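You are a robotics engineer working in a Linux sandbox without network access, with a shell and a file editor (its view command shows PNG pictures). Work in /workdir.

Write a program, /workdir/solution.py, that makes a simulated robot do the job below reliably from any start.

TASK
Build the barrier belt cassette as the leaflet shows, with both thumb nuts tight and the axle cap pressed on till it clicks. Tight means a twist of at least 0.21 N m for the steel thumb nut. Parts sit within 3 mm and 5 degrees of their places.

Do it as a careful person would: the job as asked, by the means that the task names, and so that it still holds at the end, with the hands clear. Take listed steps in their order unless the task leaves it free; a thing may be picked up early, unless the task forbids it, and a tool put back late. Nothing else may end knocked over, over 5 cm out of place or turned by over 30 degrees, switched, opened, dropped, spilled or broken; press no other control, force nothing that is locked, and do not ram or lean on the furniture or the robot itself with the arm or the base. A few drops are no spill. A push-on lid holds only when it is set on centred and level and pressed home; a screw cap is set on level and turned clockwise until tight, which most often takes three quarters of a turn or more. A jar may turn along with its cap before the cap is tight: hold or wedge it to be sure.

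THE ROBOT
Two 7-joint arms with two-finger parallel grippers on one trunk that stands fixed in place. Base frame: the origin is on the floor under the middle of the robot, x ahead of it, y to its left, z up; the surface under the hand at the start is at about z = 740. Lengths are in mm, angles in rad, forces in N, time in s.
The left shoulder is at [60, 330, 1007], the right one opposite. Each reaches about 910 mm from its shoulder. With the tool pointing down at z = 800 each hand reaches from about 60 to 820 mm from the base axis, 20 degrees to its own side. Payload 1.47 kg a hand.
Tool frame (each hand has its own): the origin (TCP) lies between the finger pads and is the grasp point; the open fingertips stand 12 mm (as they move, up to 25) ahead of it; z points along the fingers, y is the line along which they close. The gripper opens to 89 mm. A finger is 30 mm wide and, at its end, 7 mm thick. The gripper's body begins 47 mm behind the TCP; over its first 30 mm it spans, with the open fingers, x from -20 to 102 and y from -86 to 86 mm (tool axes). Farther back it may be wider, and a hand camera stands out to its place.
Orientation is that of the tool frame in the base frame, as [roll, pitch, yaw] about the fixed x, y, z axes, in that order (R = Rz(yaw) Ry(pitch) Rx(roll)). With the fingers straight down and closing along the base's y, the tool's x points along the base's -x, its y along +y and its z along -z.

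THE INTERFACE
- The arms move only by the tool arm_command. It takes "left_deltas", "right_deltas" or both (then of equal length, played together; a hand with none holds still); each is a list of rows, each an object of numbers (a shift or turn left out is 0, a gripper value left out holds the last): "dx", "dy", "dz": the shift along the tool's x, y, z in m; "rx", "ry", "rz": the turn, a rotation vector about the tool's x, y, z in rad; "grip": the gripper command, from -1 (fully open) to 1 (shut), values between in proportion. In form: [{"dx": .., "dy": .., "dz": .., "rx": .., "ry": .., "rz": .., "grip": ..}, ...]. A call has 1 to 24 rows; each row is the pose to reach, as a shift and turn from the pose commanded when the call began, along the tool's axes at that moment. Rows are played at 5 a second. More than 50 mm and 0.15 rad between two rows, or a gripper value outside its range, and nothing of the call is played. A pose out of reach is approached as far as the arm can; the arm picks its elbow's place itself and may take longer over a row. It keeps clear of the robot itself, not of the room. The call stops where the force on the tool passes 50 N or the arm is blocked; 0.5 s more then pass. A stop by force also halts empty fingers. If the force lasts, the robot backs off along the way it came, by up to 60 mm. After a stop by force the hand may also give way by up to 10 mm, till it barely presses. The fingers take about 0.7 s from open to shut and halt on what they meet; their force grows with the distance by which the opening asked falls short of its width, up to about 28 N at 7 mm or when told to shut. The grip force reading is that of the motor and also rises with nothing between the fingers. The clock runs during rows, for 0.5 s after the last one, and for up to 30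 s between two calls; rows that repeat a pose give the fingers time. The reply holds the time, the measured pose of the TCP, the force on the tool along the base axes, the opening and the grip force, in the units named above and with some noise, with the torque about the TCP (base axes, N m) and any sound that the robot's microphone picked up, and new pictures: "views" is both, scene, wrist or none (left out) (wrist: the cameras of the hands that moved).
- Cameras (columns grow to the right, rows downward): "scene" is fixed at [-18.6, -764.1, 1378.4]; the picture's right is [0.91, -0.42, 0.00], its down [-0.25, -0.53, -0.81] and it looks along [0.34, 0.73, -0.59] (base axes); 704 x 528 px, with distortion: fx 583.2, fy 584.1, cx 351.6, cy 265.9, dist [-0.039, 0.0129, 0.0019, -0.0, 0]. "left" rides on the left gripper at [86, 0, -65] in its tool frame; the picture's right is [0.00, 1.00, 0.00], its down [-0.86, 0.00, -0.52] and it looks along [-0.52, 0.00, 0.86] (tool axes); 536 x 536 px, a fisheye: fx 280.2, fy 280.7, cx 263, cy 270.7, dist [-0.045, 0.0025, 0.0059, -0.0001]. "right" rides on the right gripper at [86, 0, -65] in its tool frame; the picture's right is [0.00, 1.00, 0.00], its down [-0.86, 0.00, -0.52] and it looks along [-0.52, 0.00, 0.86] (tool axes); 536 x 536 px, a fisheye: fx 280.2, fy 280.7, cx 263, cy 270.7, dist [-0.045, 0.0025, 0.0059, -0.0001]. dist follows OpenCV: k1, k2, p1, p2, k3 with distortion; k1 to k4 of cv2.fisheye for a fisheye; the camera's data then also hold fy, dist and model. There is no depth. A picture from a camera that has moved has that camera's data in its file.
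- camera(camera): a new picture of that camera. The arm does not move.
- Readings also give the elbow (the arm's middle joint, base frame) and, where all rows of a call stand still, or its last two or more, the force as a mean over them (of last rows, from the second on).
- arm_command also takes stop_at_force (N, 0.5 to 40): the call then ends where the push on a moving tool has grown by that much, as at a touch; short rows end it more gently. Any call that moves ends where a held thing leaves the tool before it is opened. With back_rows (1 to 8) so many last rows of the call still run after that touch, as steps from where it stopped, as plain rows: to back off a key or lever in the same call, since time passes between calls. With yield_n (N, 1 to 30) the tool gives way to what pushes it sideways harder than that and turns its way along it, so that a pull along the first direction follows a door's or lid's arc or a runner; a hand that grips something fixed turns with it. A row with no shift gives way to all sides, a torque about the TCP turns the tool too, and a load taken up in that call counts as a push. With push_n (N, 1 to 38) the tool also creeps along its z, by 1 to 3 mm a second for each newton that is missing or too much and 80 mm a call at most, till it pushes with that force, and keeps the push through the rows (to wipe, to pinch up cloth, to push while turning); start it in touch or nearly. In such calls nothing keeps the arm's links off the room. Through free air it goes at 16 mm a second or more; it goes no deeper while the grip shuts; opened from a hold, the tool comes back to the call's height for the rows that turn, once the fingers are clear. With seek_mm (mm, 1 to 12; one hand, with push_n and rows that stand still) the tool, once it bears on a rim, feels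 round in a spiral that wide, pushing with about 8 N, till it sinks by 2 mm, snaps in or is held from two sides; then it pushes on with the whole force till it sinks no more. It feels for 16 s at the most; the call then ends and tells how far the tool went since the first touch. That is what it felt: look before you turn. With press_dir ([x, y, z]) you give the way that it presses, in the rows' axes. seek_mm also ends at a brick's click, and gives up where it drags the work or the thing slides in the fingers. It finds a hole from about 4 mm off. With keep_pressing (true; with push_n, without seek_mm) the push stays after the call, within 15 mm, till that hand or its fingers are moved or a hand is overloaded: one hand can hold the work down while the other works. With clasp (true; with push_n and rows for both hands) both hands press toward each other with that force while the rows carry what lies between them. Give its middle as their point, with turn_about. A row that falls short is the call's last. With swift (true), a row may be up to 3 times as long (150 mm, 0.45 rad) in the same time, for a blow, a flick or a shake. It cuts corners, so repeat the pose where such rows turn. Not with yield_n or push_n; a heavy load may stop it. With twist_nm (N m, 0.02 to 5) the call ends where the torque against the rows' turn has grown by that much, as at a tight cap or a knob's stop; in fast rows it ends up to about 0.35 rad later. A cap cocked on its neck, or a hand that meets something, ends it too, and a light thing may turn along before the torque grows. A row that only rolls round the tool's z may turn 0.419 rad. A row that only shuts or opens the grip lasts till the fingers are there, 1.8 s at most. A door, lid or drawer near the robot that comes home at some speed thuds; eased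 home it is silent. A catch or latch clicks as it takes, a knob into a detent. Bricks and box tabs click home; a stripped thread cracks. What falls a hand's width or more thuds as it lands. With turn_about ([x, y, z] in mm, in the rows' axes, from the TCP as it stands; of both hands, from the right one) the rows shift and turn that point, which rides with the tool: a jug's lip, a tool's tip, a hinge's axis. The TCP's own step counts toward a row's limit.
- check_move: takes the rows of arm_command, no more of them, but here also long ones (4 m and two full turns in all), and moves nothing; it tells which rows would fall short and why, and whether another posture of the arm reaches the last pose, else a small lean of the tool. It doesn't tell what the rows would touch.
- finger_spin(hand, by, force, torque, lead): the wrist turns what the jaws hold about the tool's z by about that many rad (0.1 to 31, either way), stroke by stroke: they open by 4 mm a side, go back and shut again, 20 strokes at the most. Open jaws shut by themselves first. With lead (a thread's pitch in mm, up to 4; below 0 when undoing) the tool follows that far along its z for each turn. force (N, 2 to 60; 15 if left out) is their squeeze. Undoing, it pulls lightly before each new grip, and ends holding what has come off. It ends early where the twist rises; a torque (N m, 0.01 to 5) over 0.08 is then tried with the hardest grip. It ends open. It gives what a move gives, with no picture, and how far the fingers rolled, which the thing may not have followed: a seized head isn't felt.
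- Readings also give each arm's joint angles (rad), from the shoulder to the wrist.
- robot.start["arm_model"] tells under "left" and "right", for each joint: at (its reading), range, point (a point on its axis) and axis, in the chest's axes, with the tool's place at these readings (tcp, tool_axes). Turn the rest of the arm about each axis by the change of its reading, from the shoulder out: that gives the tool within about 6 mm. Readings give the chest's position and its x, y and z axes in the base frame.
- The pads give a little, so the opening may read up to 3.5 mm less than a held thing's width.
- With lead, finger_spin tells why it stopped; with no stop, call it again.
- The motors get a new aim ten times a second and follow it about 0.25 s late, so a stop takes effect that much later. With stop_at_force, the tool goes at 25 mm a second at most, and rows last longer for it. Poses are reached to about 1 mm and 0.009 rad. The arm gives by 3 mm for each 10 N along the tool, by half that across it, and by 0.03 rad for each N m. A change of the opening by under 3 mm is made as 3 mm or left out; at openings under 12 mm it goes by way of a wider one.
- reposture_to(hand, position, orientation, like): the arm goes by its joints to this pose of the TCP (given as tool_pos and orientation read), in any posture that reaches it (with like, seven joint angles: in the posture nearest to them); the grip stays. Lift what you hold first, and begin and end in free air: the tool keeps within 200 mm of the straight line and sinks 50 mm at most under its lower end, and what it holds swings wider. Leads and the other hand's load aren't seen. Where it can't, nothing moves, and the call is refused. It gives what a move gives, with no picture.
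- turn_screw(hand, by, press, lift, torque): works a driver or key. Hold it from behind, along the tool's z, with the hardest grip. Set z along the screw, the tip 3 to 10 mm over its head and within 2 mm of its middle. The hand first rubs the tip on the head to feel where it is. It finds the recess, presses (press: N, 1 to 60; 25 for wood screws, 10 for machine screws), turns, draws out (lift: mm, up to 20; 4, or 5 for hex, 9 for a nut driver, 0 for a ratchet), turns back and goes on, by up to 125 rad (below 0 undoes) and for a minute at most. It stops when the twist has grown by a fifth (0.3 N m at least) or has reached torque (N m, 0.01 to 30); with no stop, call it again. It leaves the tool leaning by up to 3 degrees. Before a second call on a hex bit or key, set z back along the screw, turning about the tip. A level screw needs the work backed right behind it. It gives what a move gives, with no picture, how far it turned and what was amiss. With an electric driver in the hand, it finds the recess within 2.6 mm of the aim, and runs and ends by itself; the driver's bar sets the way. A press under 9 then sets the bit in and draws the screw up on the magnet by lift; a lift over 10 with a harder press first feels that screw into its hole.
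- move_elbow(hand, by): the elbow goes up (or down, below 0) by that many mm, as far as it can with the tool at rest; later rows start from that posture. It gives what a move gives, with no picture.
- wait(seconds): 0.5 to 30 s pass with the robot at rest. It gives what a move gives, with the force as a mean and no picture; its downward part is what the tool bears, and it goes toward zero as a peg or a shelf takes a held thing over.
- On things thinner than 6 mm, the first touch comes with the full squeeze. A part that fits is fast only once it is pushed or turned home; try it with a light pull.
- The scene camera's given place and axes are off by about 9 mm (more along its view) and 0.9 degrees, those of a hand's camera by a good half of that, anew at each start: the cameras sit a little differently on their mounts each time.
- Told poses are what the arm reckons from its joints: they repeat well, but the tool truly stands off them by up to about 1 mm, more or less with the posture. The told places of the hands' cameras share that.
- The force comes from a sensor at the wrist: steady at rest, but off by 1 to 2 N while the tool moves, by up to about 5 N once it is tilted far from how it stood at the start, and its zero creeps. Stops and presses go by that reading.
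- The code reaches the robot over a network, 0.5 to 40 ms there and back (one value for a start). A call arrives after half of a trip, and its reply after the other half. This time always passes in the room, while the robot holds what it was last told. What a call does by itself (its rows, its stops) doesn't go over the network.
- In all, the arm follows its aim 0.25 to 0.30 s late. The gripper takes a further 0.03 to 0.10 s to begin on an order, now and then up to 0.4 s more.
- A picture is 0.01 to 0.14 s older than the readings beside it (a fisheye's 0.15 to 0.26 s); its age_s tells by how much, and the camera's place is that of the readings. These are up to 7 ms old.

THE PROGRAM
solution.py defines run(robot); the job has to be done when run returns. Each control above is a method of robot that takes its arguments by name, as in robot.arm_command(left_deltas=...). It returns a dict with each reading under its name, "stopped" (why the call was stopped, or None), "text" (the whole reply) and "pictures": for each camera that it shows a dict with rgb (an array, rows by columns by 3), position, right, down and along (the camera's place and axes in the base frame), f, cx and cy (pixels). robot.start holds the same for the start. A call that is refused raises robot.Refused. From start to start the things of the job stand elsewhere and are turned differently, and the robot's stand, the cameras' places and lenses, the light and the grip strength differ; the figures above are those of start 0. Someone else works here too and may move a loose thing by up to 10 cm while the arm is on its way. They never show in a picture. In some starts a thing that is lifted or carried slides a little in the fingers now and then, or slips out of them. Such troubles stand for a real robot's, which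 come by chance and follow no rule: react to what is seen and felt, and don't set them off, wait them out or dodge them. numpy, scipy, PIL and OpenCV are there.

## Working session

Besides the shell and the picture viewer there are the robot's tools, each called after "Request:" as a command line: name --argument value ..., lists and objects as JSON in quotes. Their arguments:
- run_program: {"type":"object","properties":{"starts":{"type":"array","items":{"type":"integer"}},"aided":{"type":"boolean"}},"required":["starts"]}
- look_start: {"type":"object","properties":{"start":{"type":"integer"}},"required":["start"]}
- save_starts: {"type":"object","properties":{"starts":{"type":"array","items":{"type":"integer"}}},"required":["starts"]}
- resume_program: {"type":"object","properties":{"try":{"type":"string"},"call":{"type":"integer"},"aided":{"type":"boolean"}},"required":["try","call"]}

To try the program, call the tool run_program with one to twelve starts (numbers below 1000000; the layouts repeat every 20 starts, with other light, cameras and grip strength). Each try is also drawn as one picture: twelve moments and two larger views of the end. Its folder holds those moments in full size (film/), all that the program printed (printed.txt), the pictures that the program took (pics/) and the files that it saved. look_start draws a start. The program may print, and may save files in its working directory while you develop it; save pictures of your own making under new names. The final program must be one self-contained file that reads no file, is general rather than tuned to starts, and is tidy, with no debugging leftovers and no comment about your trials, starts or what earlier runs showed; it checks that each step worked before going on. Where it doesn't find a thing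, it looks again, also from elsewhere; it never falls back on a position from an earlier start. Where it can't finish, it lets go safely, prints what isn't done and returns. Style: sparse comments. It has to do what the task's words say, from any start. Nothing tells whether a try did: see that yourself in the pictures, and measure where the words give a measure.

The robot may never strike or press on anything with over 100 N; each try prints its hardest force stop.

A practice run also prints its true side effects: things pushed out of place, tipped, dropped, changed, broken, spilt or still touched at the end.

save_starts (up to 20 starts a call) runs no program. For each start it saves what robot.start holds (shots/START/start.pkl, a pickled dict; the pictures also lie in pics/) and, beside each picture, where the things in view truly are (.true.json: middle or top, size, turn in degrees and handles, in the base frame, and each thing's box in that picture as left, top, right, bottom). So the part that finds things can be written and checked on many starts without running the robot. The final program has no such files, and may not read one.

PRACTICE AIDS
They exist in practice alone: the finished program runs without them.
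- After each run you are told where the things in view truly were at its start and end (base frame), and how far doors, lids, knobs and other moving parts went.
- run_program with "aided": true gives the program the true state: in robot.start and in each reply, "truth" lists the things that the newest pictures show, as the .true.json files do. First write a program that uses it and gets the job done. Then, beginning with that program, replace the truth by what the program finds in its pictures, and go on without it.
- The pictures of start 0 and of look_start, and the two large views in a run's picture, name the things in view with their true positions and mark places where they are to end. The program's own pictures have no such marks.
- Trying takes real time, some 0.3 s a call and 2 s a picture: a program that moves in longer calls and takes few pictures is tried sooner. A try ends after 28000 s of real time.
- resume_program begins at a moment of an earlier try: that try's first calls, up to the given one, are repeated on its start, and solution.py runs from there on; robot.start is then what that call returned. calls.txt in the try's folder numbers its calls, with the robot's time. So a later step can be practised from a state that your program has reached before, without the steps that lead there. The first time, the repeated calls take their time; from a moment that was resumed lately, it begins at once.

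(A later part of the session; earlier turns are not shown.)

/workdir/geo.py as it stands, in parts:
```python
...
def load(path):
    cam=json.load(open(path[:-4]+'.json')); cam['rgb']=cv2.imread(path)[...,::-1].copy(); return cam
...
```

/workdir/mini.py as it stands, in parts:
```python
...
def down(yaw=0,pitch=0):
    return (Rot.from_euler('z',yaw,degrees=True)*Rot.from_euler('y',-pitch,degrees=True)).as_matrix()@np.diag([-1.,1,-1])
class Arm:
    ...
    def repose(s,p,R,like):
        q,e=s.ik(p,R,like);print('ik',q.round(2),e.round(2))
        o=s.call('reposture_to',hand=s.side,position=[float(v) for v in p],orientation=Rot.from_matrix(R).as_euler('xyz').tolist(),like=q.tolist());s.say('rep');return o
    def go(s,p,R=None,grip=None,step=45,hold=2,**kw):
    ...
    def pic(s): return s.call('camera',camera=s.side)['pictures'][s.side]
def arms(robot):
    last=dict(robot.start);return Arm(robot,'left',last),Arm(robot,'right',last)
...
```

```bash
cd /workdir && ls && cat mini.py && cat geo.py && cat fitlab.py
```

```text
base3.json
crop.py
fitlab.py
geo.py
he3.json
m1.py
m2.py
m2b.py
m3.py
mini.py
pics
runs
sheet.py
shots
solution.py
start0
top.py
v
import numpy as np, cv2, json, pickle
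from scipy.spatial.transform import Rotation as Rot
def rv(v): return Rot.from_rotvec(v).as_matrix()
def down(yaw=0,pitch=0):
    return (Rot.from_euler('z',yaw,degrees=True)*Rot.from_euler('y',-pitch,degrees=True)).as_matrix()@np.diag([-1.,1,-1])
class Arm:
    def __init__(s,robot,side,last):
        s.r=robot;s.side=side;st=robot.start;s.last=last
        m=st.get('arm_model',{}).get(side)
        if m:
            s.at=np.array(m['at']);s.lim=np.array(m['range']);c=np.array(st['chest position']);A=np.array(st['chest axes']).T
            s.pt=np.array(m['point'])@A.T+c;s.ax=np.array(m['axis'])@A.T;s.ax/=np.linalg.norm(s.ax,axis=1)[:,None]
            s.tcp=A@m['tcp']+c;s.R0=Rot.from_matrix(A@np.array(m['tool_axes']).T).as_matrix()
    @property
    def p(s): return np.array(s.last[s.side+'_tool_pos'],float)
    @property
    def R(s): return Rot.from_euler('xyz',s.last[s.side+'_orientation']).as_matrix()
    @property
    def q(s): return np.array(s.last[s.side+'_joint angles'])
    def fk(s,q):
        R=np.eye(3);t=np.zeros(3);P=[];A=[]
        for i in range(7):
            P.append(R@s.pt[i]+t);A.append(R@s.ax[i]);E=rv(s.ax[i]*(q[i]-s.at[i]))
            t=t+R@(s.pt[i]-E@s.pt[i]);R=R@E
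        return R@s.tcp+t,R@s.R0,np.array(P),np.array(A)
    def ik(s,p,R,q,q3=0):
        q=np.array(q,float)
        for it in range(200):
            c,C,P,A=s.fk(q);e=np.r_[(p-c)/300,Rot.from_matrix(R@C.T).as_rotvec(),.1*(q3-q[2])]
            J=np.vstack([np.cross(A,c-P).T/300,A.T,.1*np.eye(7)[2]])
            d=np.linalg.solve(J.T@J+1e-4*np.eye(7),J.T@e);q=np.clip(q+d/max(1,abs(d).max()/.3),*s.lim.T)
            if abs(d).max()<1e-4:break
        return q,np.linalg.norm(e[:6])*300
    def say(s,tag=''):
        o=s.last;k=s.side
        print(tag,o['time_s'],k,o[k+'_tool_pos'],o[k+'_orientation'],'gap',o[k+'_finger_gap'],'F',o[k+'_contact_force'],'q',o[k+'_joint angles'],'el',o[k+'_elbow'],o['stopped'])
    def call(s,name,**kw):
        o=getattr(s.r,name)(**kw);s.last.update(o);return o
    def repose(s,p,R,like):
        q,e=s.ik(p,R,like);print('ik',q.round(2),e.round(2))
        o=s.call('reposture_to',hand=s.side,position=[float(v) for v in p],orientation=Rot.from_matrix(R).as_euler('xyz').tolist(),like=q.tolist());s.say('rep');return o
    def go(s,p,R=None,grip=None,step=45,hold=2,**kw):
        p=np.array(p,float);R=s.R if R is None else R
        p0,R0=s.p,s.R
        w=Rot.from_matrix(R0.T@R).as_rotvec()
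        n=int(max(1,np.ceil(np.linalg.norm(p-p0)/step),np.ceil(np.linalg.norm(w)/0.125)))
        i=0
        while i<n:
            rows=[]
            for k in range(i+1,min(n,i+22)+1):
                pk=p0+(p-p0)*k/n;Rk=R0@rv(w*k/n)
                row=dict(zip(['dx','dy','dz','rx','ry','rz'],map(float,np.r_[s.R.T@(pk-s.p)/1000,Rot.from_matrix(s.R.T@Rk).as_rotvec()])))
                if grip is not None: row['grip']=grip
                rows.append(row)
            i=k
            if i==n: rows+= [rows[-1]]*hold
            out=s.call('arm_command',**{s.side+'_deltas':rows},**kw)
        s.say(f'err {(s.p-p).round(1)} {(Rot.from_matrix(s.R@R.T).as_rotvec()*1000).round()}')
        return out
    def pic(s): return s.call('camera',camera=s.side)['pictures'][s.side]
def arms(robot):
    last=dict(robot.start);return Arm(robot,'left',last),Arm(robot,'right',last)
def gap(g): return 1-2*g/88.8

def raw(A,d,w=(0,0,0),n=1,grip=None,**kw):
    row=dict(zip(['dx','dy','dz','rx','ry','rz'],map(float,np.r_[np.array(d)/1000,w])))
    if grip is not None: row['grip']=grip
    return A.call('arm_command',**{A.side+'_deltas':[row]*n},**kw)
import numpy as np, cv2, json, pickle
from scipy.spatial.transform import Rotation as Rot
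def rays(cam, uv):
    uv=np.atleast_2d(np.asarray(uv,float))
    K=np.array([[cam['f'],0,cam['cx']],[0,cam['fy'],cam['cy']],[0,0,1]])
    if cam['model']=='fisheye':
        n=cv2.fisheye.undistortPoints(uv[None],K,np.array(cam['dist'],float))[0]
    else:
        n=cv2.undistortPoints(uv[None],K,np.array(cam['dist'],float))[:,0]
    R=np.array([cam['right'],cam['down'],cam['along']]).T
    d=np.c_[n,np.ones(len(n))]@R.T
    return d/np.linalg.norm(d,axis=1,keepdims=True)
def onz(cam,uv,z):
    d=rays(cam,uv); p=np.array(cam['position'])
    return p+d*((z-p[2])/d[:,2])[:,None]
def proj(cam,P):
    P=np.asarray(P,float)
    R=np.array([cam['right'],cam['down'],cam['along']])
    q=(P-np.array(cam['position']))@R.T
    k=cam['dist']
    if cam['model']=='fisheye':
        r=np.hypot(q[...,0],q[...,1])+1e-9; th=np.arctan2(r,q[...,2]); t2=th*th
        td=th*(1+t2*(k[0]+t2*(k[1]+t2*(k[2]+t2*k[3]))))
        x=q[...,0]*td/r; y=q[...,1]*td/r
    else:
        a=q[...,0]/q[...,2]; b=q[...,1]/q[...,2]; r2=a*a+b*b
        s=1+r2*(k[0]+r2*(k[1]+r2*k[4]))
        x=a*s+2*k[2]*a*b+k[3]*(r2+2*a*a); y=b*s+k[2]*(r2+2*b*b)+2*k[3]*a*b
    return np.stack([cam['f']*x+cam['cx'],cam['fy']*y+cam['cy']],-1)
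def tri(obs):
    A=np.zeros((3,3));b=np.zeros(3)
    for cam,uv in obs:
        d=rays(cam,uv)[0];M=np.eye(3)-np.outer(d,d);A+=M;b+=M@np.array(cam['position'])
    return np.linalg.solve(A,b)
def load(path):
    cam=json.load(open(path[:-4]+'.json')); cam['rgb']=cv2.imread(path)[...,::-1].copy(); return cam
def plane(cam,o,ex,ey,w,h,res):
    u,v=np.meshgrid(np.arange(int(w/res))*res-w/2,np.arange(int(h/res))*res-h/2)
    P=np.asarray(o)+u[...,None]*np.asarray(ex)+v[...,None]*np.asarray(ey)
    m=proj(cam,P).astype(np.float32)
    return cv2.remap(cam['rgb'],m[...,0],m[...,1],cv2.INTER_CUBIC)
def save(name,rgb): cv2.imwrite(name,np.ascontiguousarray(rgb[...,::-1]) if rgb.ndim==3 else rgb)
import numpy as np, cv2, json, glob, os
from scipy.spatial.transform import Rotation as Rot
from scipy.optimize import least_squares
from scipy.ndimage import map_coordinates
from geo import proj, load, rays, onz, tri, save, plane
def corr(cam,he):
    c=dict(cam);R=np.array([cam['right'],cam['down'],cam['along']]).T
    u,_,vt=np.linalg.svd(R);R=u@vt
    c['position']=np.array(cam['position'])+R@he[:3]
    R=R@Rot.from_rotvec(he[3:6]).as_matrix()
    c['right'],c['down'],c['along']=R.T
    if len(he)>6:
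        c['f']=cam['f']*(1+he[6]);c['fy']=cam['fy']*(1+he[6]);c['cx']=cam['cx']+he[7];c['cy']=cam['cy']+he[8]
    return c
def circle(x,y,z,r,n=24):
    a=np.arange(n)*2*np.pi/n
    return np.c_[x+r*np.cos(a),y+r*np.sin(a),np.full(n,z)],np.c_[-np.sin(a),np.cos(a),0*a]
def seg(a,b,n=10):
    a=np.array(a,float);b=np.array(b,float);t=(np.arange(n)+1)/(n+1)
    return a+t[:,None]*(b-a),np.tile((b-a)/np.linalg.norm(b-a),(n,1))
def rect(x,y,z,w,h,nx=10,ny=10):
    c=[(x-w/2,y-h/2,z),(x+w/2,y-h/2,z),(x+w/2,y+h/2,z),(x-w/2,y+h/2,z)]
    return cat([seg(c[i],c[(i+1)%4],(nx,ny)[i%2]) for i in range(4)])
def sides(x,y,r,z0,z1,eye,n=10):
    d=np.array([eye[0]-x,eye[1]-y]);D=max(np.hypot(*d),r*1.01);a=np.arctan2(d[1],d[0]);b=np.arccos(r/D)
    return cat([seg((x+r*np.cos(t),y+r*np.sin(t),z0),(x+r*np.cos(t),y+r*np.sin(t),z1),n) for t in (a-b,a+b)])
def cat(l): return np.vstack([a for a,b in l]),np.vstack([b for a,b in l])
def Rz(a): return Rot.from_euler('z',a).as_matrix()
def hidden(P,eye,cyls=(),boxes=()):
    h=np.zeros(len(P),bool);D=eye-P;L=np.linalg.norm(D,axis=1);D=D/L[:,None]
    for x,y,r,z0,z1 in cyls:
        o=P[:,:2]-[x,y];a=(D[:,:2]**2).sum(1)+1e-12;b=(o*D[:,:2]).sum(1);c=(o*o).sum(1)-r*r;q=b*b-a*c
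        s=np.sqrt(np.maximum(q,0));t0=(-b-s)/a;t1=(-b+s)/a
        u0=(z0-P[:,2])/D[:,2];u1=(z1-P[:,2])/D[:,2]
        lo=np.maximum(np.maximum(t0,np.minimum(u0,u1)),0.3);hi=np.minimum(np.minimum(t1,np.maximum(u0,u1)),L)
        h|=(q>0)&(hi>lo)
    for lo,hi in boxes:
        a=(np.array(lo)-P)/(D+1e-12);b=(np.array(hi)-P)/(D+1e-12)
        h|=np.minimum(np.maximum(a,b).min(1),L)>np.maximum(np.minimum(a,b).max(1),0.3)
    return h
def search(cam,P,T,w,chan=None):
    uv=proj(cam,P);t=proj(cam,P+0.1*T)-uv;t/=np.linalg.norm(t,axis=1,keepdims=True)+1e-9;n=np.c_[-t[:,1],t[:,0]]
    s=np.arange(-w-1,w+1.01,0.25)
    img=cam.setdefault('flt',cv2.GaussianBlur(cam['rgb'].astype(np.float32),(0,0),0.5))
    pr=0
    for k in (-1,0,1):
        q=(uv[:,None]+s[None,:,None]*n[:,None]+k*t[:,None]).astype(np.float32)
        pr=pr+np.stack([map_coordinates(img[...,c],[q[...,1],q[...,0]],order=1) for c in range(3)],-1)/3
    g=np.linalg.norm(pr[:,4:]-pr[:,:-4],axis=2);ss=s[2:-2]
    pk=(g[:,1:-1]>=g[:,:-2])&(g[:,1:-1]>g[:,2:])
    sc=pk*g[:,1:-1]*np.exp(-0.5*(ss[1:-1]/w)**2);i=sc.argmax(1)+1;r=np.arange(len(P))
    a,b,c=g[r,i-1],g[r,i],g[r,i+1];off=ss[i]+0.25*0.5*(a-c)/np.minimum(a-2*b+c,-1e-6)
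    ok=(sc.max(1)>8)&(np.hypot(uv[:,0]-268,uv[:,1]-268)<285)&(uv.min(1)>4)&(uv.max(1)<531)&(uv[:,1]<440)
    ok&=~((uv[:,1]>312)&((uv[:,0]<165)|(uv[:,0]>352)))
    return uv+off[:,None]*n,n,ok
def fit(model,x0,views,free,ws=(6,3,2,1.5),verbose=True,prior=None):
    x=dict(x0)
    def unpack(v):
        y=dict(x);y.update(zip(free,v));return y
    def he(y): return np.array([y[f'h{i}'] for i in range(9 if 'h6' in y else 6)])
    for w in ws:
        obs=[]
        for v in views:
            c=corr(v,he(x));P,T,vis=model(x,c,True);tg,n,ok=search(c,P,T,w);v['flt']=c['flt'];obs.append((tg,n,ok&vis))
        def res(p,split=False):
            y=unpack(p);out=[]
            for v,(tg,n,ok) in zip(views,obs):
                c=corr(v,he(y));P=model(y,c,False)[0];out.append(((proj(c,P[ok])-tg[ok])*n[ok]).sum(1))
            return out if split else np.concatenate(out)
        r=least_squares(res,[x[k] for k in free],loss='cauchy',f_scale=max(w/6,.3),x_scale='jac',max_nfev=15)
        x=unpack(r.x);e=res(r.x)
        if verbose: print(w,len(e),'med',np.median(abs(e)).round(3))
    if verbose: print({k:round(float(x[k]),4 if k[0]=='h' and k[1] in '3456' else 2) for k in free})
    return x
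def overlay(model,x,v,box=None,s=5):
    c=corr(v,np.array([x[f'h{i}'] for i in range(9 if 'h6' in x else 6)]));P,T,vis=model(x,c,True);uv=proj(c,P[vis])
    if box is None: box=np.r_[np.maximum(uv.min(0)-10,0),np.minimum(uv.max(0)+10,535)].astype(int)
    im=cv2.resize(v['rgb'][box[1]:box[3],box[0]:box[2]],None,fx=s,fy=s,interpolation=cv2.INTER_CUBIC)
    for p in uv: cv2.circle(im,tuple((((p-box[:2]+.5)*s-.5)*16).astype(int)),20,(255,0,0),-1,cv2.LINE_AA,4)
    return im
def views_of(run,lo,hi,cam='right'):
    d=glob.glob(f'runs/{run:03d}_*')[0]
    return [dict(load(f),name=os.path.basename(f)) for f in sorted(glob.glob(f'{d}/pics/*_{cam}.png')) if lo<=int(os.path.basename(f).split('_')[0])<=hi]
```

View /workdir/start0/pics/000_scene.png

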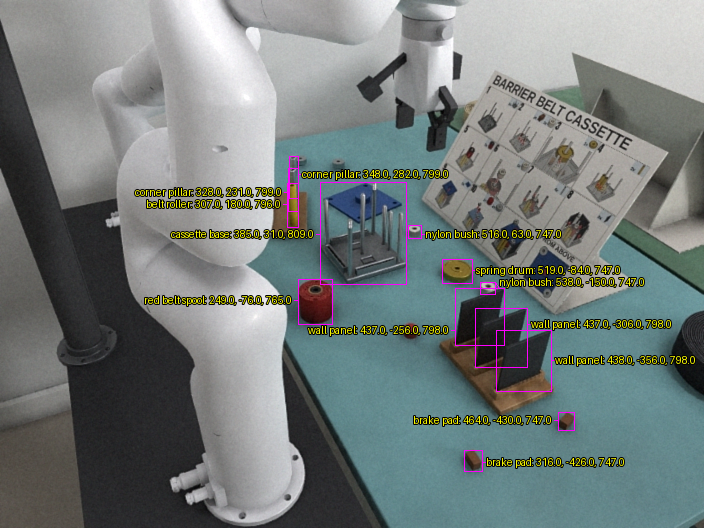

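```bash
cd /workdir && ls v runs runs/* | head -120; cat sheet.py crop.py top.py m2b.py base3.json; cat shots/17/pics/*left*.true.json | head -c 2500
```

```text
runs:
002_start0
003_start10
004_start10
005_start10

runs/002_start0:
calls.txt
film
film.png
pics
printed.txt
solution.py

runs/003_start10:
calls.txt
film
film.png
pics
printed.txt
solution.py

runs/004_start10:
calls.txt
film
film.png
pics
printed.txt
solution.py

runs/005_start10:
calls.txt
film
film.png
pics
printed.txt
solution.py

v:
c1.png
c2.png
crop.png
leaf_130.png
leaf_215.png
leaf_60.png
leaf_all.png
rights.png
scenes0.png
scenes1.png
scenes2.png
scenes3.png
sheet.png
import sys,glob,cv2,numpy as np,os
def sheet(fs,out,cols=4,scale=1):
    ims=[]
    for f in fs:
        im=cv2.imread(f); im=cv2.resize(im,(int(536*scale),int(536*scale)),interpolation=cv2.INTER_CUBIC if scale>1 else cv2.INTER_AREA)
        cv2.putText(im,os.path.basename(f)[:-4],(5,20),0,.6,(0,0,255),2); ims.append(im)
    while len(ims)%cols: ims.append(ims[0]*0)
    cv2.imwrite(out,np.vstack([np.hstack(ims[i:i+cols]) for i in range(0,len(ims),cols)]))
if __name__=='__main__':
    d=glob.glob(f'runs/{int(sys.argv[1]):03d}_*')[0]
    fs=[f for f in sorted(glob.glob(d+'/pics/*.png')) if int(sys.argv[2])<=int(os.path.basename(f).split('_')[0])<=int(sys.argv[3])]
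    sheet(fs,'v/sheet.png',int(sys.argv[4]) if len(sys.argv)>4 else 4,float(sys.argv[5]) if len(sys.argv)>5 else 1)
import sys,glob,cv2,numpy as np
def crop(run,name,x0,y0,x1,y1,s):
    d=glob.glob(f'runs/{int(run):03d}_*')[0]
    im=cv2.imread(f'{d}/pics/{name}.png')[y0:y1,x0:x1]
    return cv2.resize(im,None,fx=s,fy=s,interpolation=cv2.INTER_CUBIC)
if __name__=='__main__':
    a=sys.argv
    cv2.imwrite('v/crop.png',np.hstack([crop(a[1],n,*map(int,a[3:7]),float(a[7])) for n in a[2].split(',')]))
from geo import *
ims=[]
for s in range(20):
    st=pickle.load(open(f'shots/{s}/start.pkl','rb'));P=st['pictures']
    a=plane(P['left'],[500,0,740],[0,-1,0],[-1,0,0],1800,900,4)
    b=plane(P['right'],[500,0,740],[0,-1,0],[-1,0,0],1800,900,4)
    a[:,215:]=b[:,215:]
    for y in range(-800,900,200): cv2.line(a,(int((900-y)/4),215),(int((900-y)/4),225),(255,0,0),1)
    cv2.line(a,(75,0),(75,225),(255,0,0),1)
    cv2.putText(a,str(s),(5,20),0,.6,(255,0,0),2)
    ims.append(a)
save('v/c1.png',np.vstack([np.hstack(ims[i:i+4]) for i in range(0,20,4)]))
from m2 import *
x.update(t=12,c=49,sh=125,ch=113,px=11,py=-50.5,ph=97,sz=26,sx=52,kx=25,kz=15,kw=16,kl=24,kiw=13.5,kil=21.5)
G=[k for k in x if k[0]!='h']
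x=fit(model,x,V,['x','y','yaw'],(3,2))
x=fit(model,x,V,G,(3,2,1.5,1,1))
json.dump(x,open('base3.json','w'))
save('v/c1.png',np.hstack([cv2.resize(overlay(model,x,V[i],s=5),(1000,1000)) for i in (0,4)]))
{"h0": 4.226906873788233, "h1": 3.3407377822700473, "h2": 6.555741312423796, "h3": -0.004090428108641296, "h4": -0.0029974246958654627, "h5": 0.0021141317627899696, "x": 388.57590199642283, "y": -0.038542741630125575, "yaw": -1.5574857212346356, "t": 10.778698729857096, "w": 118.10067671682931, "ah": 138.47331125091992, "at": 2.1846701398978747, "ar": 4.008568967579527, "c": 48.964372960384104, "ch": 113.77274520631802, "ct": 2.2667410039786398, "cr": 3.806688568549947, "sh": 125.99387220401981, "st": 2.961899325358752, "px": 10.999232286952434, "py": -50.90601793829311, "ph": 96.23837019940736, "pt": 2.1809385192741204, "pr": 3.876382022522667, "sx": 52.29881392562021, "sz": 23.67348948419706, "sw": 8.32540380076296, "sl": 80.18708610925145, "siw": 4.874961930441789, "sil": 74.29966802611692, "kx": 25.047444232880988, "kz": 14.38829075360572, "kw": 15.21381425167095, "kl": 23.17470097568409, "kiw": 15.21381551090628, "kil": 23.17473339232894}{"time_s": 0.0, "things": [{"name": "cassette base", "centre": [543.0, -56.0, 809.0], "size": [120.0, 120.0, 138.0], "yaw": 121.0, "tilt": 0, "foot_top_z": [740.0, 878.0], "box": [41, 217, 153, 344]}, {"name": "nylon bush", "centre": [340.0, -439.0, 747.0], "size": [24.0, 23.0, 14.0], "yaw": 49.0, "tilt": 0, "foot_top_z": [740.0, 754.0], "box": [-34, 178, -22, 195]}, {"name": "nylon bush", "centre": [418.0, -14.0, 747.0], "size": [24.0, 23.0, 14.0], "yaw": -39.0, "tilt": 0, "foot_top_z": [740.0, 754.0], "box": [103, 183, 122, 203]}, {"name": "spring drum", "centre": [406.0, -338.0, 747.0], "size": [54.0, 53.0, 14.0], "yaw": 124.0, "tilt":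 0, "foot_top_z": [740.0, 754.0], "box": [-13, 191, 10, 224]}, {"name": "red belt spool", "centre": [554.0, -224.0, 765.0], "size": [56.0, 55.0, 50.0], "yaw": -132.0, "tilt": 0, "foot_top_z": [740.0, 790.0], "box": [27, 256, 59, 294]}, {"name": "brake pad", "centre": [418.0, -130.0, 747.0], "size": [12.0, 20.0, 14.0], "yaw": -38.0, "tilt": 0, "foot_top_z": [740.0, 753.0], "box": [53, 193, 68, 209]}, {"name": "brake pad", "centre": [330.0, -91.0, 747.0], "size": [12.0, 20.0, 14.0], "yaw": -136.0, "tilt": 0, "foot_top_z": [740.0, 753.0], "box": [60, 137, 76, 155]}, {"name": "corner pillar", "centre": [348.0, 164.0, 799.0], "size": [16.0, 15.0, 94.0], "yaw": -85.0, "tilt": 0, "foot_top_z": [752.0, 845.0], "box": [204, 129, 231, 149]}, {"name": "corner pillar", "centre": [354.0, 110.0, 799.0], "size": [16.0, 15.0, 94.0], "yaw": -85.0, "tilt": 0, "foot_top_z": [752.0, 845.0], "box": [151, 135, 190, 159]}, {"name": "corner pillar", "centre": [408.0, 170.0, 799.0], "size": [16.0, 15.0, 94.0], "yaw": -85.0, "tilt": 0, "foot_top_z": [752.0, 845.0], "box": [212, 173, 237, 206]}, {"name": "corner pillar", "centre": [413.0, 115.0, 799.0], "size": [16.0, 15.0, 94.0], "yaw": -85.0, "tilt": 0, "foot_top_z": [752.0, 845.0], "box": [162, 178, 197, 212]}, {"name": "belt roller", "centre": [359.0, 55.0, 796.0], "size": [17.0, 16.0, 88.0], "yaw": -85.0, "tilt": 0, "foot_top_z": [752.0, 840.0], "box": [108, 143, 154, 170]}, {"name": "belt roller", "centre": [418.0, 60.0, 796.0], "size": [17.0, 16.0, 88.0], "yaw": -85.0, "tilt": 0, "foot_top_z": [752.0, 840.0], "box": [121, 184, 161, 219]}, {"name": "wall panel", "centre": [527.0, -386.0, 798.0], "size": [74.0, 4.0, 92.0], "yaw": -3.0, "tilt": 0, "foot_top_z": [752.0, 844.0], "box": [-28, 247, 5, 299]}, {"name": "wall panel", "centre": [524.0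, -436.0, 798.0], "size": [74.0, 4.0, 92.0], "yaw": -
```

View /workdir/start0/pics/000_right.png

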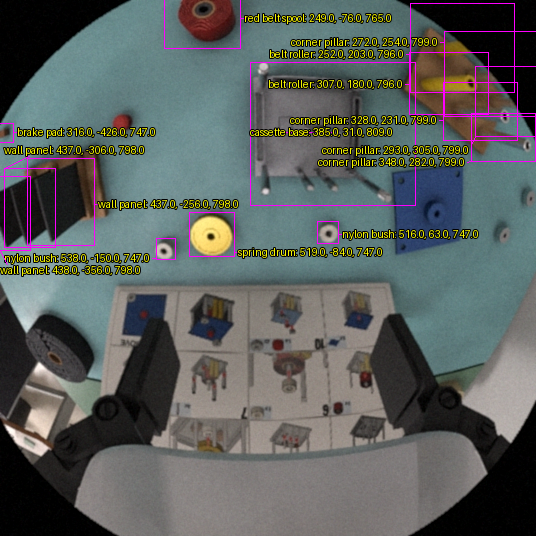

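View /workdir/v/leaf_all.png

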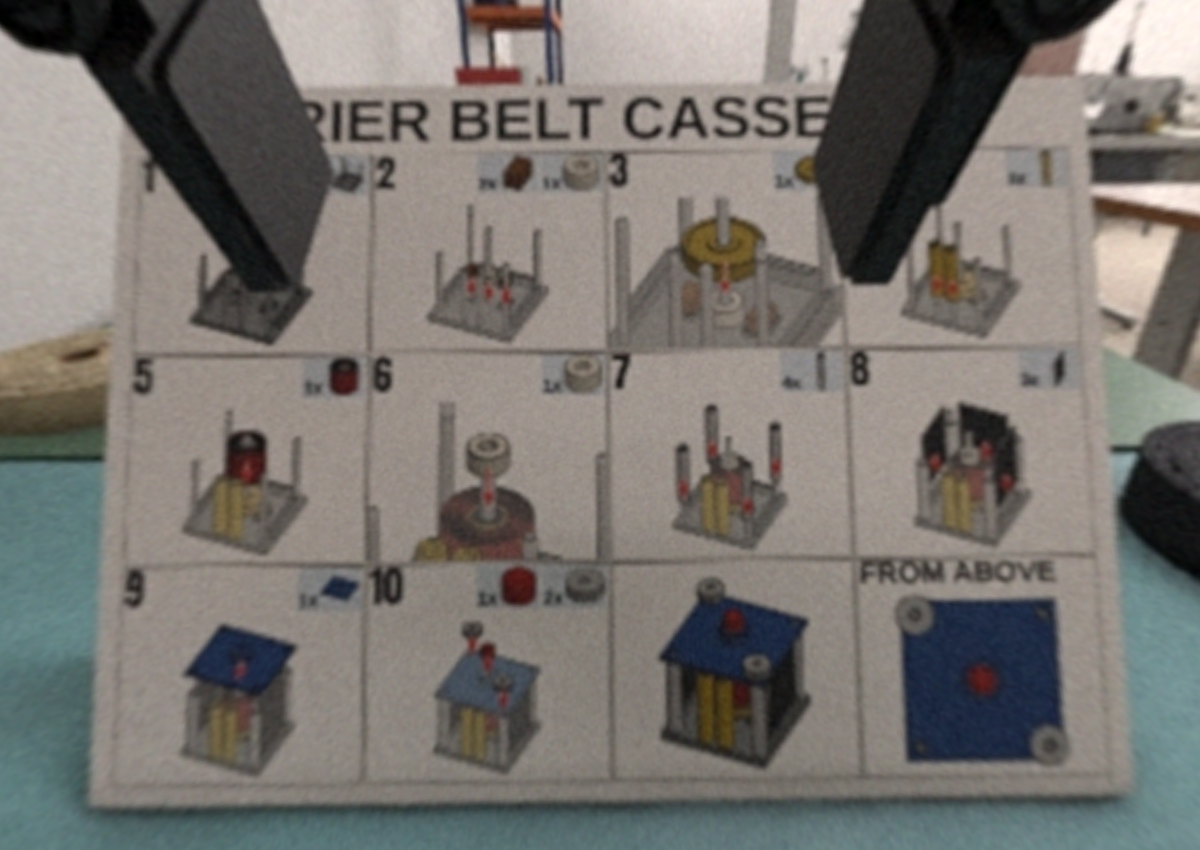

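```bash
cd /workdir && cat m2.py m1.py; cat runs/005_start10/calls.txt | head -20; python3 -c "
import pickle
s=pickle.load(open('shots/17/start.pkl','rb'))
for k,v in s.items():
    if k!='pictures': print(k,v)
"
```

```text
from fitlab import *
V=views_of(3,6,43)
he={k:v for k,v in json.load(open('he3.json')).items() if k[0]=='h'}
def model(x,c,vis):
    R=Rz(x['yaw']);o=np.array([x['x'],x['y'],740]);eye=R.T@(c['position']-o)
    l=[rect(0,0,x['t'],x['w'],x['w'],20,20)]
    rods=[(0,0,x['ah'],x['at'],x['ar'])]+[(s*x['c'],s*x['c'],x['ch'],x['ct'],x['cr']) for s in (-1,1)]+[(s*x['c'],-s*x['c'],x['sh'],x['st'],x['cr']) for s in (-1,1)]+[(s*x['px'],x['py'],x['ph'],x['pt'],x['pr']) for s in (-1,1)]
    for a,b,h,t,r in rods: l+=[circle(a,b,h,t,12),sides(a,b,r,12,h-14,eye)]
    for s in (-1,1):
        l+=[rect(s*x['sx'],0,x['sz'],x['sw'],x['sl'],2,12),rect(s*x['sx'],0,x['sz'],x['siw'],x['sil'],1,12)]
        l+=[rect(s*x['kx'],0,x['kz'],x['kw'],x['kl'],4,6),rect(s*x['kx'],0,x['kz'],x['kiw'],x['kil'],4,6)]
    l+=[rect(0,x['sx'],x['sz'],x['sl'],x['sw'],12,2),rect(0,x['sx'],x['sz'],x['sil'],x['siw'],12,1)]
    P,T=cat(l);v=None
    if vis:
        bx=[((s*x['sx']-x['sw']/2,-x['sl']/2,0),(s*x['sx']+x['sw']/2,x['sl']/2,x['sz']-.05)) for s in (-1,1)]+[((-x['sl']/2,x['sx']-x['sw']/2,0),(x['sl']/2,x['sx']+x['sw']/2,x['sz']-.05))]
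        v=~hidden(P,eye,[(a,b,r-.1,0,h-2) for a,b,h,t,r in rods],bx)
    return P@R.T+o,T@R.T,v
x=dict(he,x=388,y=0,yaw=np.radians(-89),t=8,w=120,ah=138,at=2.2,ar=4,c=50,ch=108,ct=2.2,cr=4,sh=119,st=3,px=12,py=-50,ph=93,pt=2.2,pr=4,sx=52,sz=22,sw=9,sl=80,siw=5,sil=75,kx=24,kz=10,kw=16,kl=24,kiw=13,kil=21)
if __name__=='__main__':
    c=[corr(v,np.array(list(he.values()))) for v in V]
    def t(u,w): 
        p=tri([(c[0],np.array(u)/5+[100,90]-.4),(c[1],np.array(w)/6+[130,180]-.42)]);return (Rz(x['yaw']).T@(p-[388,0,740])).round(1)
    print('stud',t([90,318],[113,752]),t([1255,1278],[1190,1383]),'rod',t([1372,260],[1342,648]),'pins',t([632,203],[622,527]),t([884,195],[873,525]),'axle',t([755,963],[760,1275]))
    print('slot',t([548,872],[530,880]),t([1038,858],[1030,872]),t([1187,268],[1187,268]),t([1148,765],[1152,787]), 'plate',t([385,158],[325,157]),t([1178,140],[1210,145]))
    print('pocket',t([900,425],[900,460]),t([1010,427],[1008,465]),t([1003,580],[1002,612]),t([580,590],[557,618]))
from fitlab import *
V=views_of(3,4,43)+views_of(3,59,61)
for v in V[:3]: print(proj(v,[[503,3,754],[528,57,754],[251,42,754]]))
def model(x,c,vis):
    l=[]
    for k in 'ab': l+=[circle(x[k+'x'],x[k+'y'],x['bz'],x['br']),circle(x[k+'x'],x[k+'y'],x['bz'],x['bi'],12)]
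    l+=[circle(x['dx'],x['dy'],x['dz'],x['dr'],40),circle(x['dx'],x['dy'],x['dz'],x['di'],12)]
    P,T=cat(l)
    if not vis: return P,T,None
    cy=[(388+a,b,7,740,860) for a in (-50,50) for b in (-50,50)]+[(388,0,7,740,880),(338,12,7,740,840),(338,-12,7,740,840)]
    return P,T,~hidden(P,c['position'],cy)
x=dict(ax=503,ay=3,bx=528,by=57,dx=251,dy=42,bz=754,dz=754,br=11.8,bi=4.5,dr=27,di=4.5,**{f'h{i}':0. for i in range(6)})
H=[f'h{i}' for i in range(6)]
x=fit(model,x,V,H,(12,8,5))
x=fit(model,x,V,[k for k in x if k!="bz"],(4,2,1.5))
json.dump(x,open('he3.json','w'))
x.update(h6=0,h7=0,h8=0)
x=fit(model,x,V,[k for k in x if k!="bz"],(1.5,))
1 1.5 s reposture_to
2 5.0 s arm_command
3 5.8 s arm_command
4 6.5 s arm_command
5 7.2 s arm_command
6 7.9 s arm_command
7 8.7 s arm_command
8 9.4 s arm_command
9 10.1 s arm_command
10 10.8 s arm_command
11 11.6 s arm_command
12 12.3 s arm_command
13 13.0 s arm_command
14 13.7 s arm_command
15 14.5 s arm_command
16 15.2 s arm_command
17 15.9 s arm_command
18 16.6 s arm_command
19 17.4 s arm_command
20 18.1 s arm_command
stopped None
text time_s: 0.0
left_tool_pos: [410.3, 214.5, 1044.9]
left_orientation: [3.142, 0.0, -3.141]
left_contact_force: [0.0, 0.0, 0.0]
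left_torque: [0.0, 0.0, 0.0]
left_finger_gap: 88.9
left_grasp_force: 0.1
left_joint angles: [0.656, -0.393, -0.281, 2.187, -0.108, 1.333, -2.721]
left_elbow: [17.1, 381.1, 1296.8]
right_tool_pos: [420.5, -192.4, 1075.1]
right_orientation: [-3.138, 0.002, -3.138]
right_contact_force: [0.0, 0.0, 0.0]
right_torque: [0.0, 0.0, 0.0]
right_finger_gap: 88.9
right_grasp_force: 0.1
right_joint angles: [1.424, -0.515, -0.815, 2.035, -0.372, 1.484, -2.433]
right_elbow: [80.9, -446.8, 1280.0]
chest position: [0.1, 0.1, 1007.0]
chest axes: [[1.0, 0.0004, 0.0], [-0.0004, 1.0, 0.0], [0.0, 0.0, 1.0]]
time_s 0.0
left_tool_pos [410.3, 214.5, 1044.9]
left_orientation [3.142, 0.0, -3.141]
left_contact_force [0.0, 0.0, 0.0]
left_torque [0.0, 0.0, 0.0]
left_finger_gap 88.9
left_grasp_force 0.1
left_joint angles [0.656, -0.393, -0.281, 2.187, -0.108, 1.333, -2.721]
left_elbow [17.1, 381.1, 1296.8]
right_tool_pos [420.5, -192.4, 1075.1]
right_orientation [-3.138, 0.002, -3.138]
right_contact_force [0.0, 0.0, 0.0]
right_torque [0.0, 0.0, 0.0]
right_finger_gap 88.9
right_grasp_force 0.1
right_joint angles [1.424, -0.515, -0.815, 2.035, -0.372, 1.484, -2.433]
right_elbow [80.9, -446.8, 1280.0]
chest position [0.1, 0.1, 1007.0]
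chest axes [[1.0, 0.0004, 0.0], [-0.0004, 1.0, 0.0], [0.0, 0.0, 1.0]]
arm_model {'left': {'at': [0.65589, -0.392, -0.28047, 2.18672, -0.10873, 1.33361, -2.72044], 'range': [[-3.05433, 3.05433], [-2.02458, 2.05949], [-3.05433, 3.05433], [-0.05236, 3.15905], [-3.05433, 3.05433], [-1.65806, 3.10669], [-3.05433, 3.05433]], 'point': [[60.0, 330.0, 0.0], [60.0, 330.0, 0.0], [-28.7, 398.3, 270.8], [17.1, 381.4, 290.0], [340.9, 245.5, 284.7], [340.9, 245.5, 284.7], [410.3, 214.4, 187.7]], 'axis': [[0.0, 0.0, -1.0], [0.6098, 0.7925, 0.0], [0.3028, -0.233, -0.9241], [0.3833, 0.9176, -0.1058], [-0.8872, 0.3976, 0.2343], [0.4089, 0.9126, -0.0002], [-0.0005, 0.0004, 1.0]], 'slides': [False, False, False, False, False, False, False], 'tcp': [410.4, 214.3, 37.9], 'tool_axes': [[-1.0, 0.0, -0.0005], [0.0, 1.0, -0.0004], [0.0005, -0.0004, -1.0]]}, 'right': {'at': [1.42349, -0.5154, -0.81472, 2.03488, -0.37193, 1.48423, -2.43316], 'range': [[-3.05433, 3.05433], [-2.02458, 2.05949], [-3.05433, 3.05433], [-0.05236, 3.15905], [-3.05433, 3.05433], [-1.65806, 3.10669], [-3.05433, 3.05433]], 'point': [[60.0, -330.0, 0.0], [60.0, -330.0, 0.0], [38.8, -472.8, 254.9], [81.2, -447.4, 272.7], [362.5, -241.6, 314.9], [362.5, -241.6, 314.9], [420.2, -192.2, 217.8]], 'axis': [[0.0, 0.0, 1.0], [-0.9892, 0.1468, 0.0], [-0.0724, -0.4875, 0.8701], [-0.5857, 0.7269, 0.3585], [0.7543, 0.6508, -0.0872], [-0.6535, 0.7569, -0.0037], [0.0018, -0.0033, -1.0]], 'slides': [False, False, False, False, False, False, False], 'tcp': [420.5, -192.7, 68.0], 'tool_axes': [[-1.0, -0.0038, -0.0018], [-0.0038, 1.0, -0.0033], [0.0018, -0.0033, -1.0]]}}
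```

```bash
cd /workdir && cat mini.py > solution.py && cat >> solution.py <<'EOF'

def view(A,tgt,yaw,h,back=35,pitch=0):
    R=down(yaw,pitch)
    p=np.array([tgt[0],tgt[1],h])-R[:,0]*back*np.array([1,1,0])
    A.go(p,R,hold=2); A.pic()
def run(robot):
    L,Rr=arms(robot)
    L.repose([450,250,1000],down(180),[.2,-.2,0,2,0,1.3,0.])
    for yaw in (180,120,60): view(L,(600,292),yaw,860)
    for yaw in (60,120,180,240): view(L,(380,237),yaw,900)
    L.go([380,237,950])
    for yaw in (240,180,120): view(L,(380,110),yaw,920)
    L.go([380,110,960])
    L.go([620,130,960],down(180))
    for yaw in (180,240): view(L,(660,109),yaw,850)
    L.go([620,130,960],down(180))
    L.go([450,300,1000],down(180))
    Rr.repose([380,-200,1000],down(-180),[.4,0,0,2,0,1.3,0.])
    for yaw in (-180,-120,-60,-240): view(Rr,(360,-200),yaw,830)
    Rr.go([380,-200,960],down(-180))
    for yaw in (-180,-240,-120): view(Rr,(525,-430),yaw,930)
EOF
```

```text
(no output)
```

Request:
run_program --starts '[17]'

```text
start 17: the program ran to its end; ended at 74 s after 47 calls; force stops 0; side effects: none; picture: runs/006_start17/film.png
truly, at the start (base frame, mm): cassette base middle [543.0, -56.0, 809.0], turned 121.0 degrees; nylon bush middle [340.0, -439.0, 747.0], turned 49.0 degrees; nylon bush middle [418.0, -14.0, 747.0], turned -39.0 degrees; spring drum middle [406.0, -338.0, 747.0], turned 124.0 degrees; red belt spool middle [554.0, -224.0, 765.0], turned -132.0 degrees; brake pad middle [418.0, -130.0, 747.0], turned -38.0 degrees; brake pad middle [330.0, -91.0, 747.0], turned -136.0 degrees; corner pillar middle [348.0, 164.0, 799.0], turned -85.0 degrees; corner pillar middle [354.0, 110.0, 799.0], turned -85.0 degrees; corner pillar middle [408.0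, 170.0, 799.0], turned -85.0 degrees; corner pillar middle [413.0, 115.0, 799.0], turned -85.0 degrees; belt roller middle [359.0, 55.0, 796.0], turned -85.0 degrees; belt roller middle [418.0, 60.0, 796.0], turned -85.0 degrees; wall panel middle [527.0, -386.0, 798.0], turned -3.0 degrees; wall panel middle [524.0, -436.0, 798.0], turned -3.0 degrees; wall panel middle [522.0, -486.0, 798.0], turned -3.0 degrees
truly, at the end (base frame, mm): cassette base middle [543.0, -56.0, 809.0], turned 121.0 degrees; nylon bush middle [340.0, -439.0, 747.0], turned 49.0 degrees; nylon bush middle [418.0, -14.0, 747.0], turned -39.0 degrees; spring drum middle [406.0, -338.0, 747.0], turned 124.0 degrees; red belt spool middle [554.0, -224.0, 765.0], turned -132.0 degrees; brake pad middle [418.0, -130.0, 747.0], turned -38.0 degrees; brake pad middle [330.0, -91.0, 747.0], turned -136.0 degrees; corner pillar middle [348.0, 164.0, 799.0], turned -85.0 degrees; corner pillar middle [354.0, 110.0, 799.0], turned -85.0 degrees; corner pillar middle [408.0, 170.0, 799.0], turned -85.0 degrees; corner pillar middle [413.0, 115.0, 799.0], turned -85.0 degrees; belt roller middle [359.0, 55.0, 796.0], turned -85.0 degrees; belt roller middle [418.0, 60.0, 796.0], turned -85.0 degrees; wall panel middle [527.0, -386.0, 798.0], turned -3.0 degrees; wall panel middle [524.0, -436.0, 798.0], turned -3.0 degrees; wall panel middle [522.0, -486.0, 798.0], turned -3.0 degrees
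.035, 0.621] el [275.9, 318.8, 1210.8] None
err [-0.6  0.4  0. ] [-1. -1.  2.] 38.9 left [641.9, 79.1, 850.0] [3.14, 0.0, 1.049] gap 88.9 F [-0.1, 0.3, 0.0] q [0.12, 0.707, 0.394, 1.429, -0.291, 1.061, 1.62] el [283.3, 282.9, 1198.0] None
err [ 0.2 -0.5 -0.1] [ 2.  5. -4.] 41.7 left [620.2, 129.5, 959.9] [-3.14, 0.005, -0.004] gap 88.9 F [0.1, 0.1, -0.1] q [-0.145, 0.517, 0.646, 1.468, -0.316, 1.267, 0.531] el [243.9, 325.0, 1240.9] None
err [ 0.2 -0.1 -0.4] [ 2. -2. -4.] 43.8 left [450.2, 299.9, 999.6] [-3.14, -0.002, -0.004] gap 88.9 F [0.4, -0.1, -0.1] q [-0.48, -0.326, 0.497, 2.236, 0.164, 1.197, -0.068] el [27.2, 285.0, 1299.1] None
ik [ 0.39 -0.45  0.    2.37 -0.    1.21  0.39] 0.01
rep 47.7 right [380.2, -199.6, 1000.5] [-3.14, -0.002, -0.003] gap 88.9 F [0.1, -0.2, 0.1] q [0.412, -0.445, -0.023, 2.372, -0.009, 1.213, 0.398] el [-11.9, -363.0, 1294.0] None
err [-1.2 -1.4 -0.6] [0. 2. 7.] 49.4 right [323.8, -201.4, 829.4] [3.142, 0.002, 0.007] gap 88.9 F [0.0, -0.2, -0.1] q [0.428, -0.356, 0.028, 2.84, 0.017, 0.66, 0.435] el [11.0, -351.0, 1300.0] None
err [0.5 0.4 0.3] [-1.  2. -2.] 52.2 right [343.0, -229.9, 830.3] [-3.14, 0.002, 1.045] gap 88.9 F [0.0, -0.2, -0.2] q [0.532, -0.339, -0.209, 2.815, -0.113, 0.661, -0.623] el [23.9, -364.1, 1300.0] None
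err [ 0.3 -0.2  0.2] [-1. -2. -0.] 55.0 right [377.8, -230.5, 830.2] [3.14, 0.002, 2.094] gap 88.9 F [0.0, -0.2, -0.1] q [0.686, -0.23, -0.4, 2.71, -0.15, 0.648, -1.677] el [58.0, -358.1, 1303.0] None
err [ 0.  -0.4 -0.6] [-3.  0.  0.] 61.6 right [342.5, -170.1, 829.4] [3.14, -0.002, -1.047] gap 88.9 F [-0.2, -0.3, -0.4] q [0.384, -0.241, 0.14, 2.738, 0.054, 0.644, 1.524] el [39.1, -330.9, 1303.9] None
err [-0.5 -0.8  0.6] [ 6. -4.  0.] 64.4 right [379.5, -200.8, 960.6] [-3.136, -0.004, 0.0] gap 88.9 F [0.1, -0.3, -0.4] q [0.482, -0.424, -0.089, 2.471, -0.037, 1.089, 0.417] el [-3.1, -367.7, 1296.0] None
err [ 0.   0.  -0.5] [ 1.  0. -0.] 66.5 right [490.0, -430.0, 929.5] [-3.141, 0.0, 0.0] gap 88.9 F [0.0, -0.1, -0.3] q [0.253, -0.056, -0.475, 2.21, -0.031, 0.981, -0.204] el [95.1, -345.9, 1302.0] None
err [0.2 0.5 0.1] [-3.  0. -2.] 69.3 right [507.7, -399.2, 930.1] [3.14, -0.002, -1.049] gap 88.9 F [0.0, -0.3, -0.3] q [0.25, -0.016, -0.401, 2.168, -0.01, 0.988, 0.904] el [107.9, -339.0, 1301.0] None
err [ 0.1 -0.2 -0.1] [ 2.  3. -0.] 73.7 right [507.6, -460.5, 929.9] [-3.138, 0.0, 1.047] gap 88.9 F [0.1, -0.2, -0.5] q [0.147, 0.035, -0.435, 2.114, 0.019, 1.0, -1.344] el [120.0, -343.1, 1298.0] None
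```

```bash
cd /workdir && ls runs/006_start17/pics | grep png | tr '\n' ' '; python3 sheet.py 6 1 60 4 0.9
```

```text
000_left.png 000_right.png 000_scene.png 004_left.png 006_left.png 009_left.png 011_left.png 013_left.png 016_left.png 018_left.png 022_left.png 024_left.png 027_left.png 032_left.png 034_left.png 041_right.png 043_right.png 046_right.png 050_right.png 053_right.png 056_right.png 058_right.png 
```

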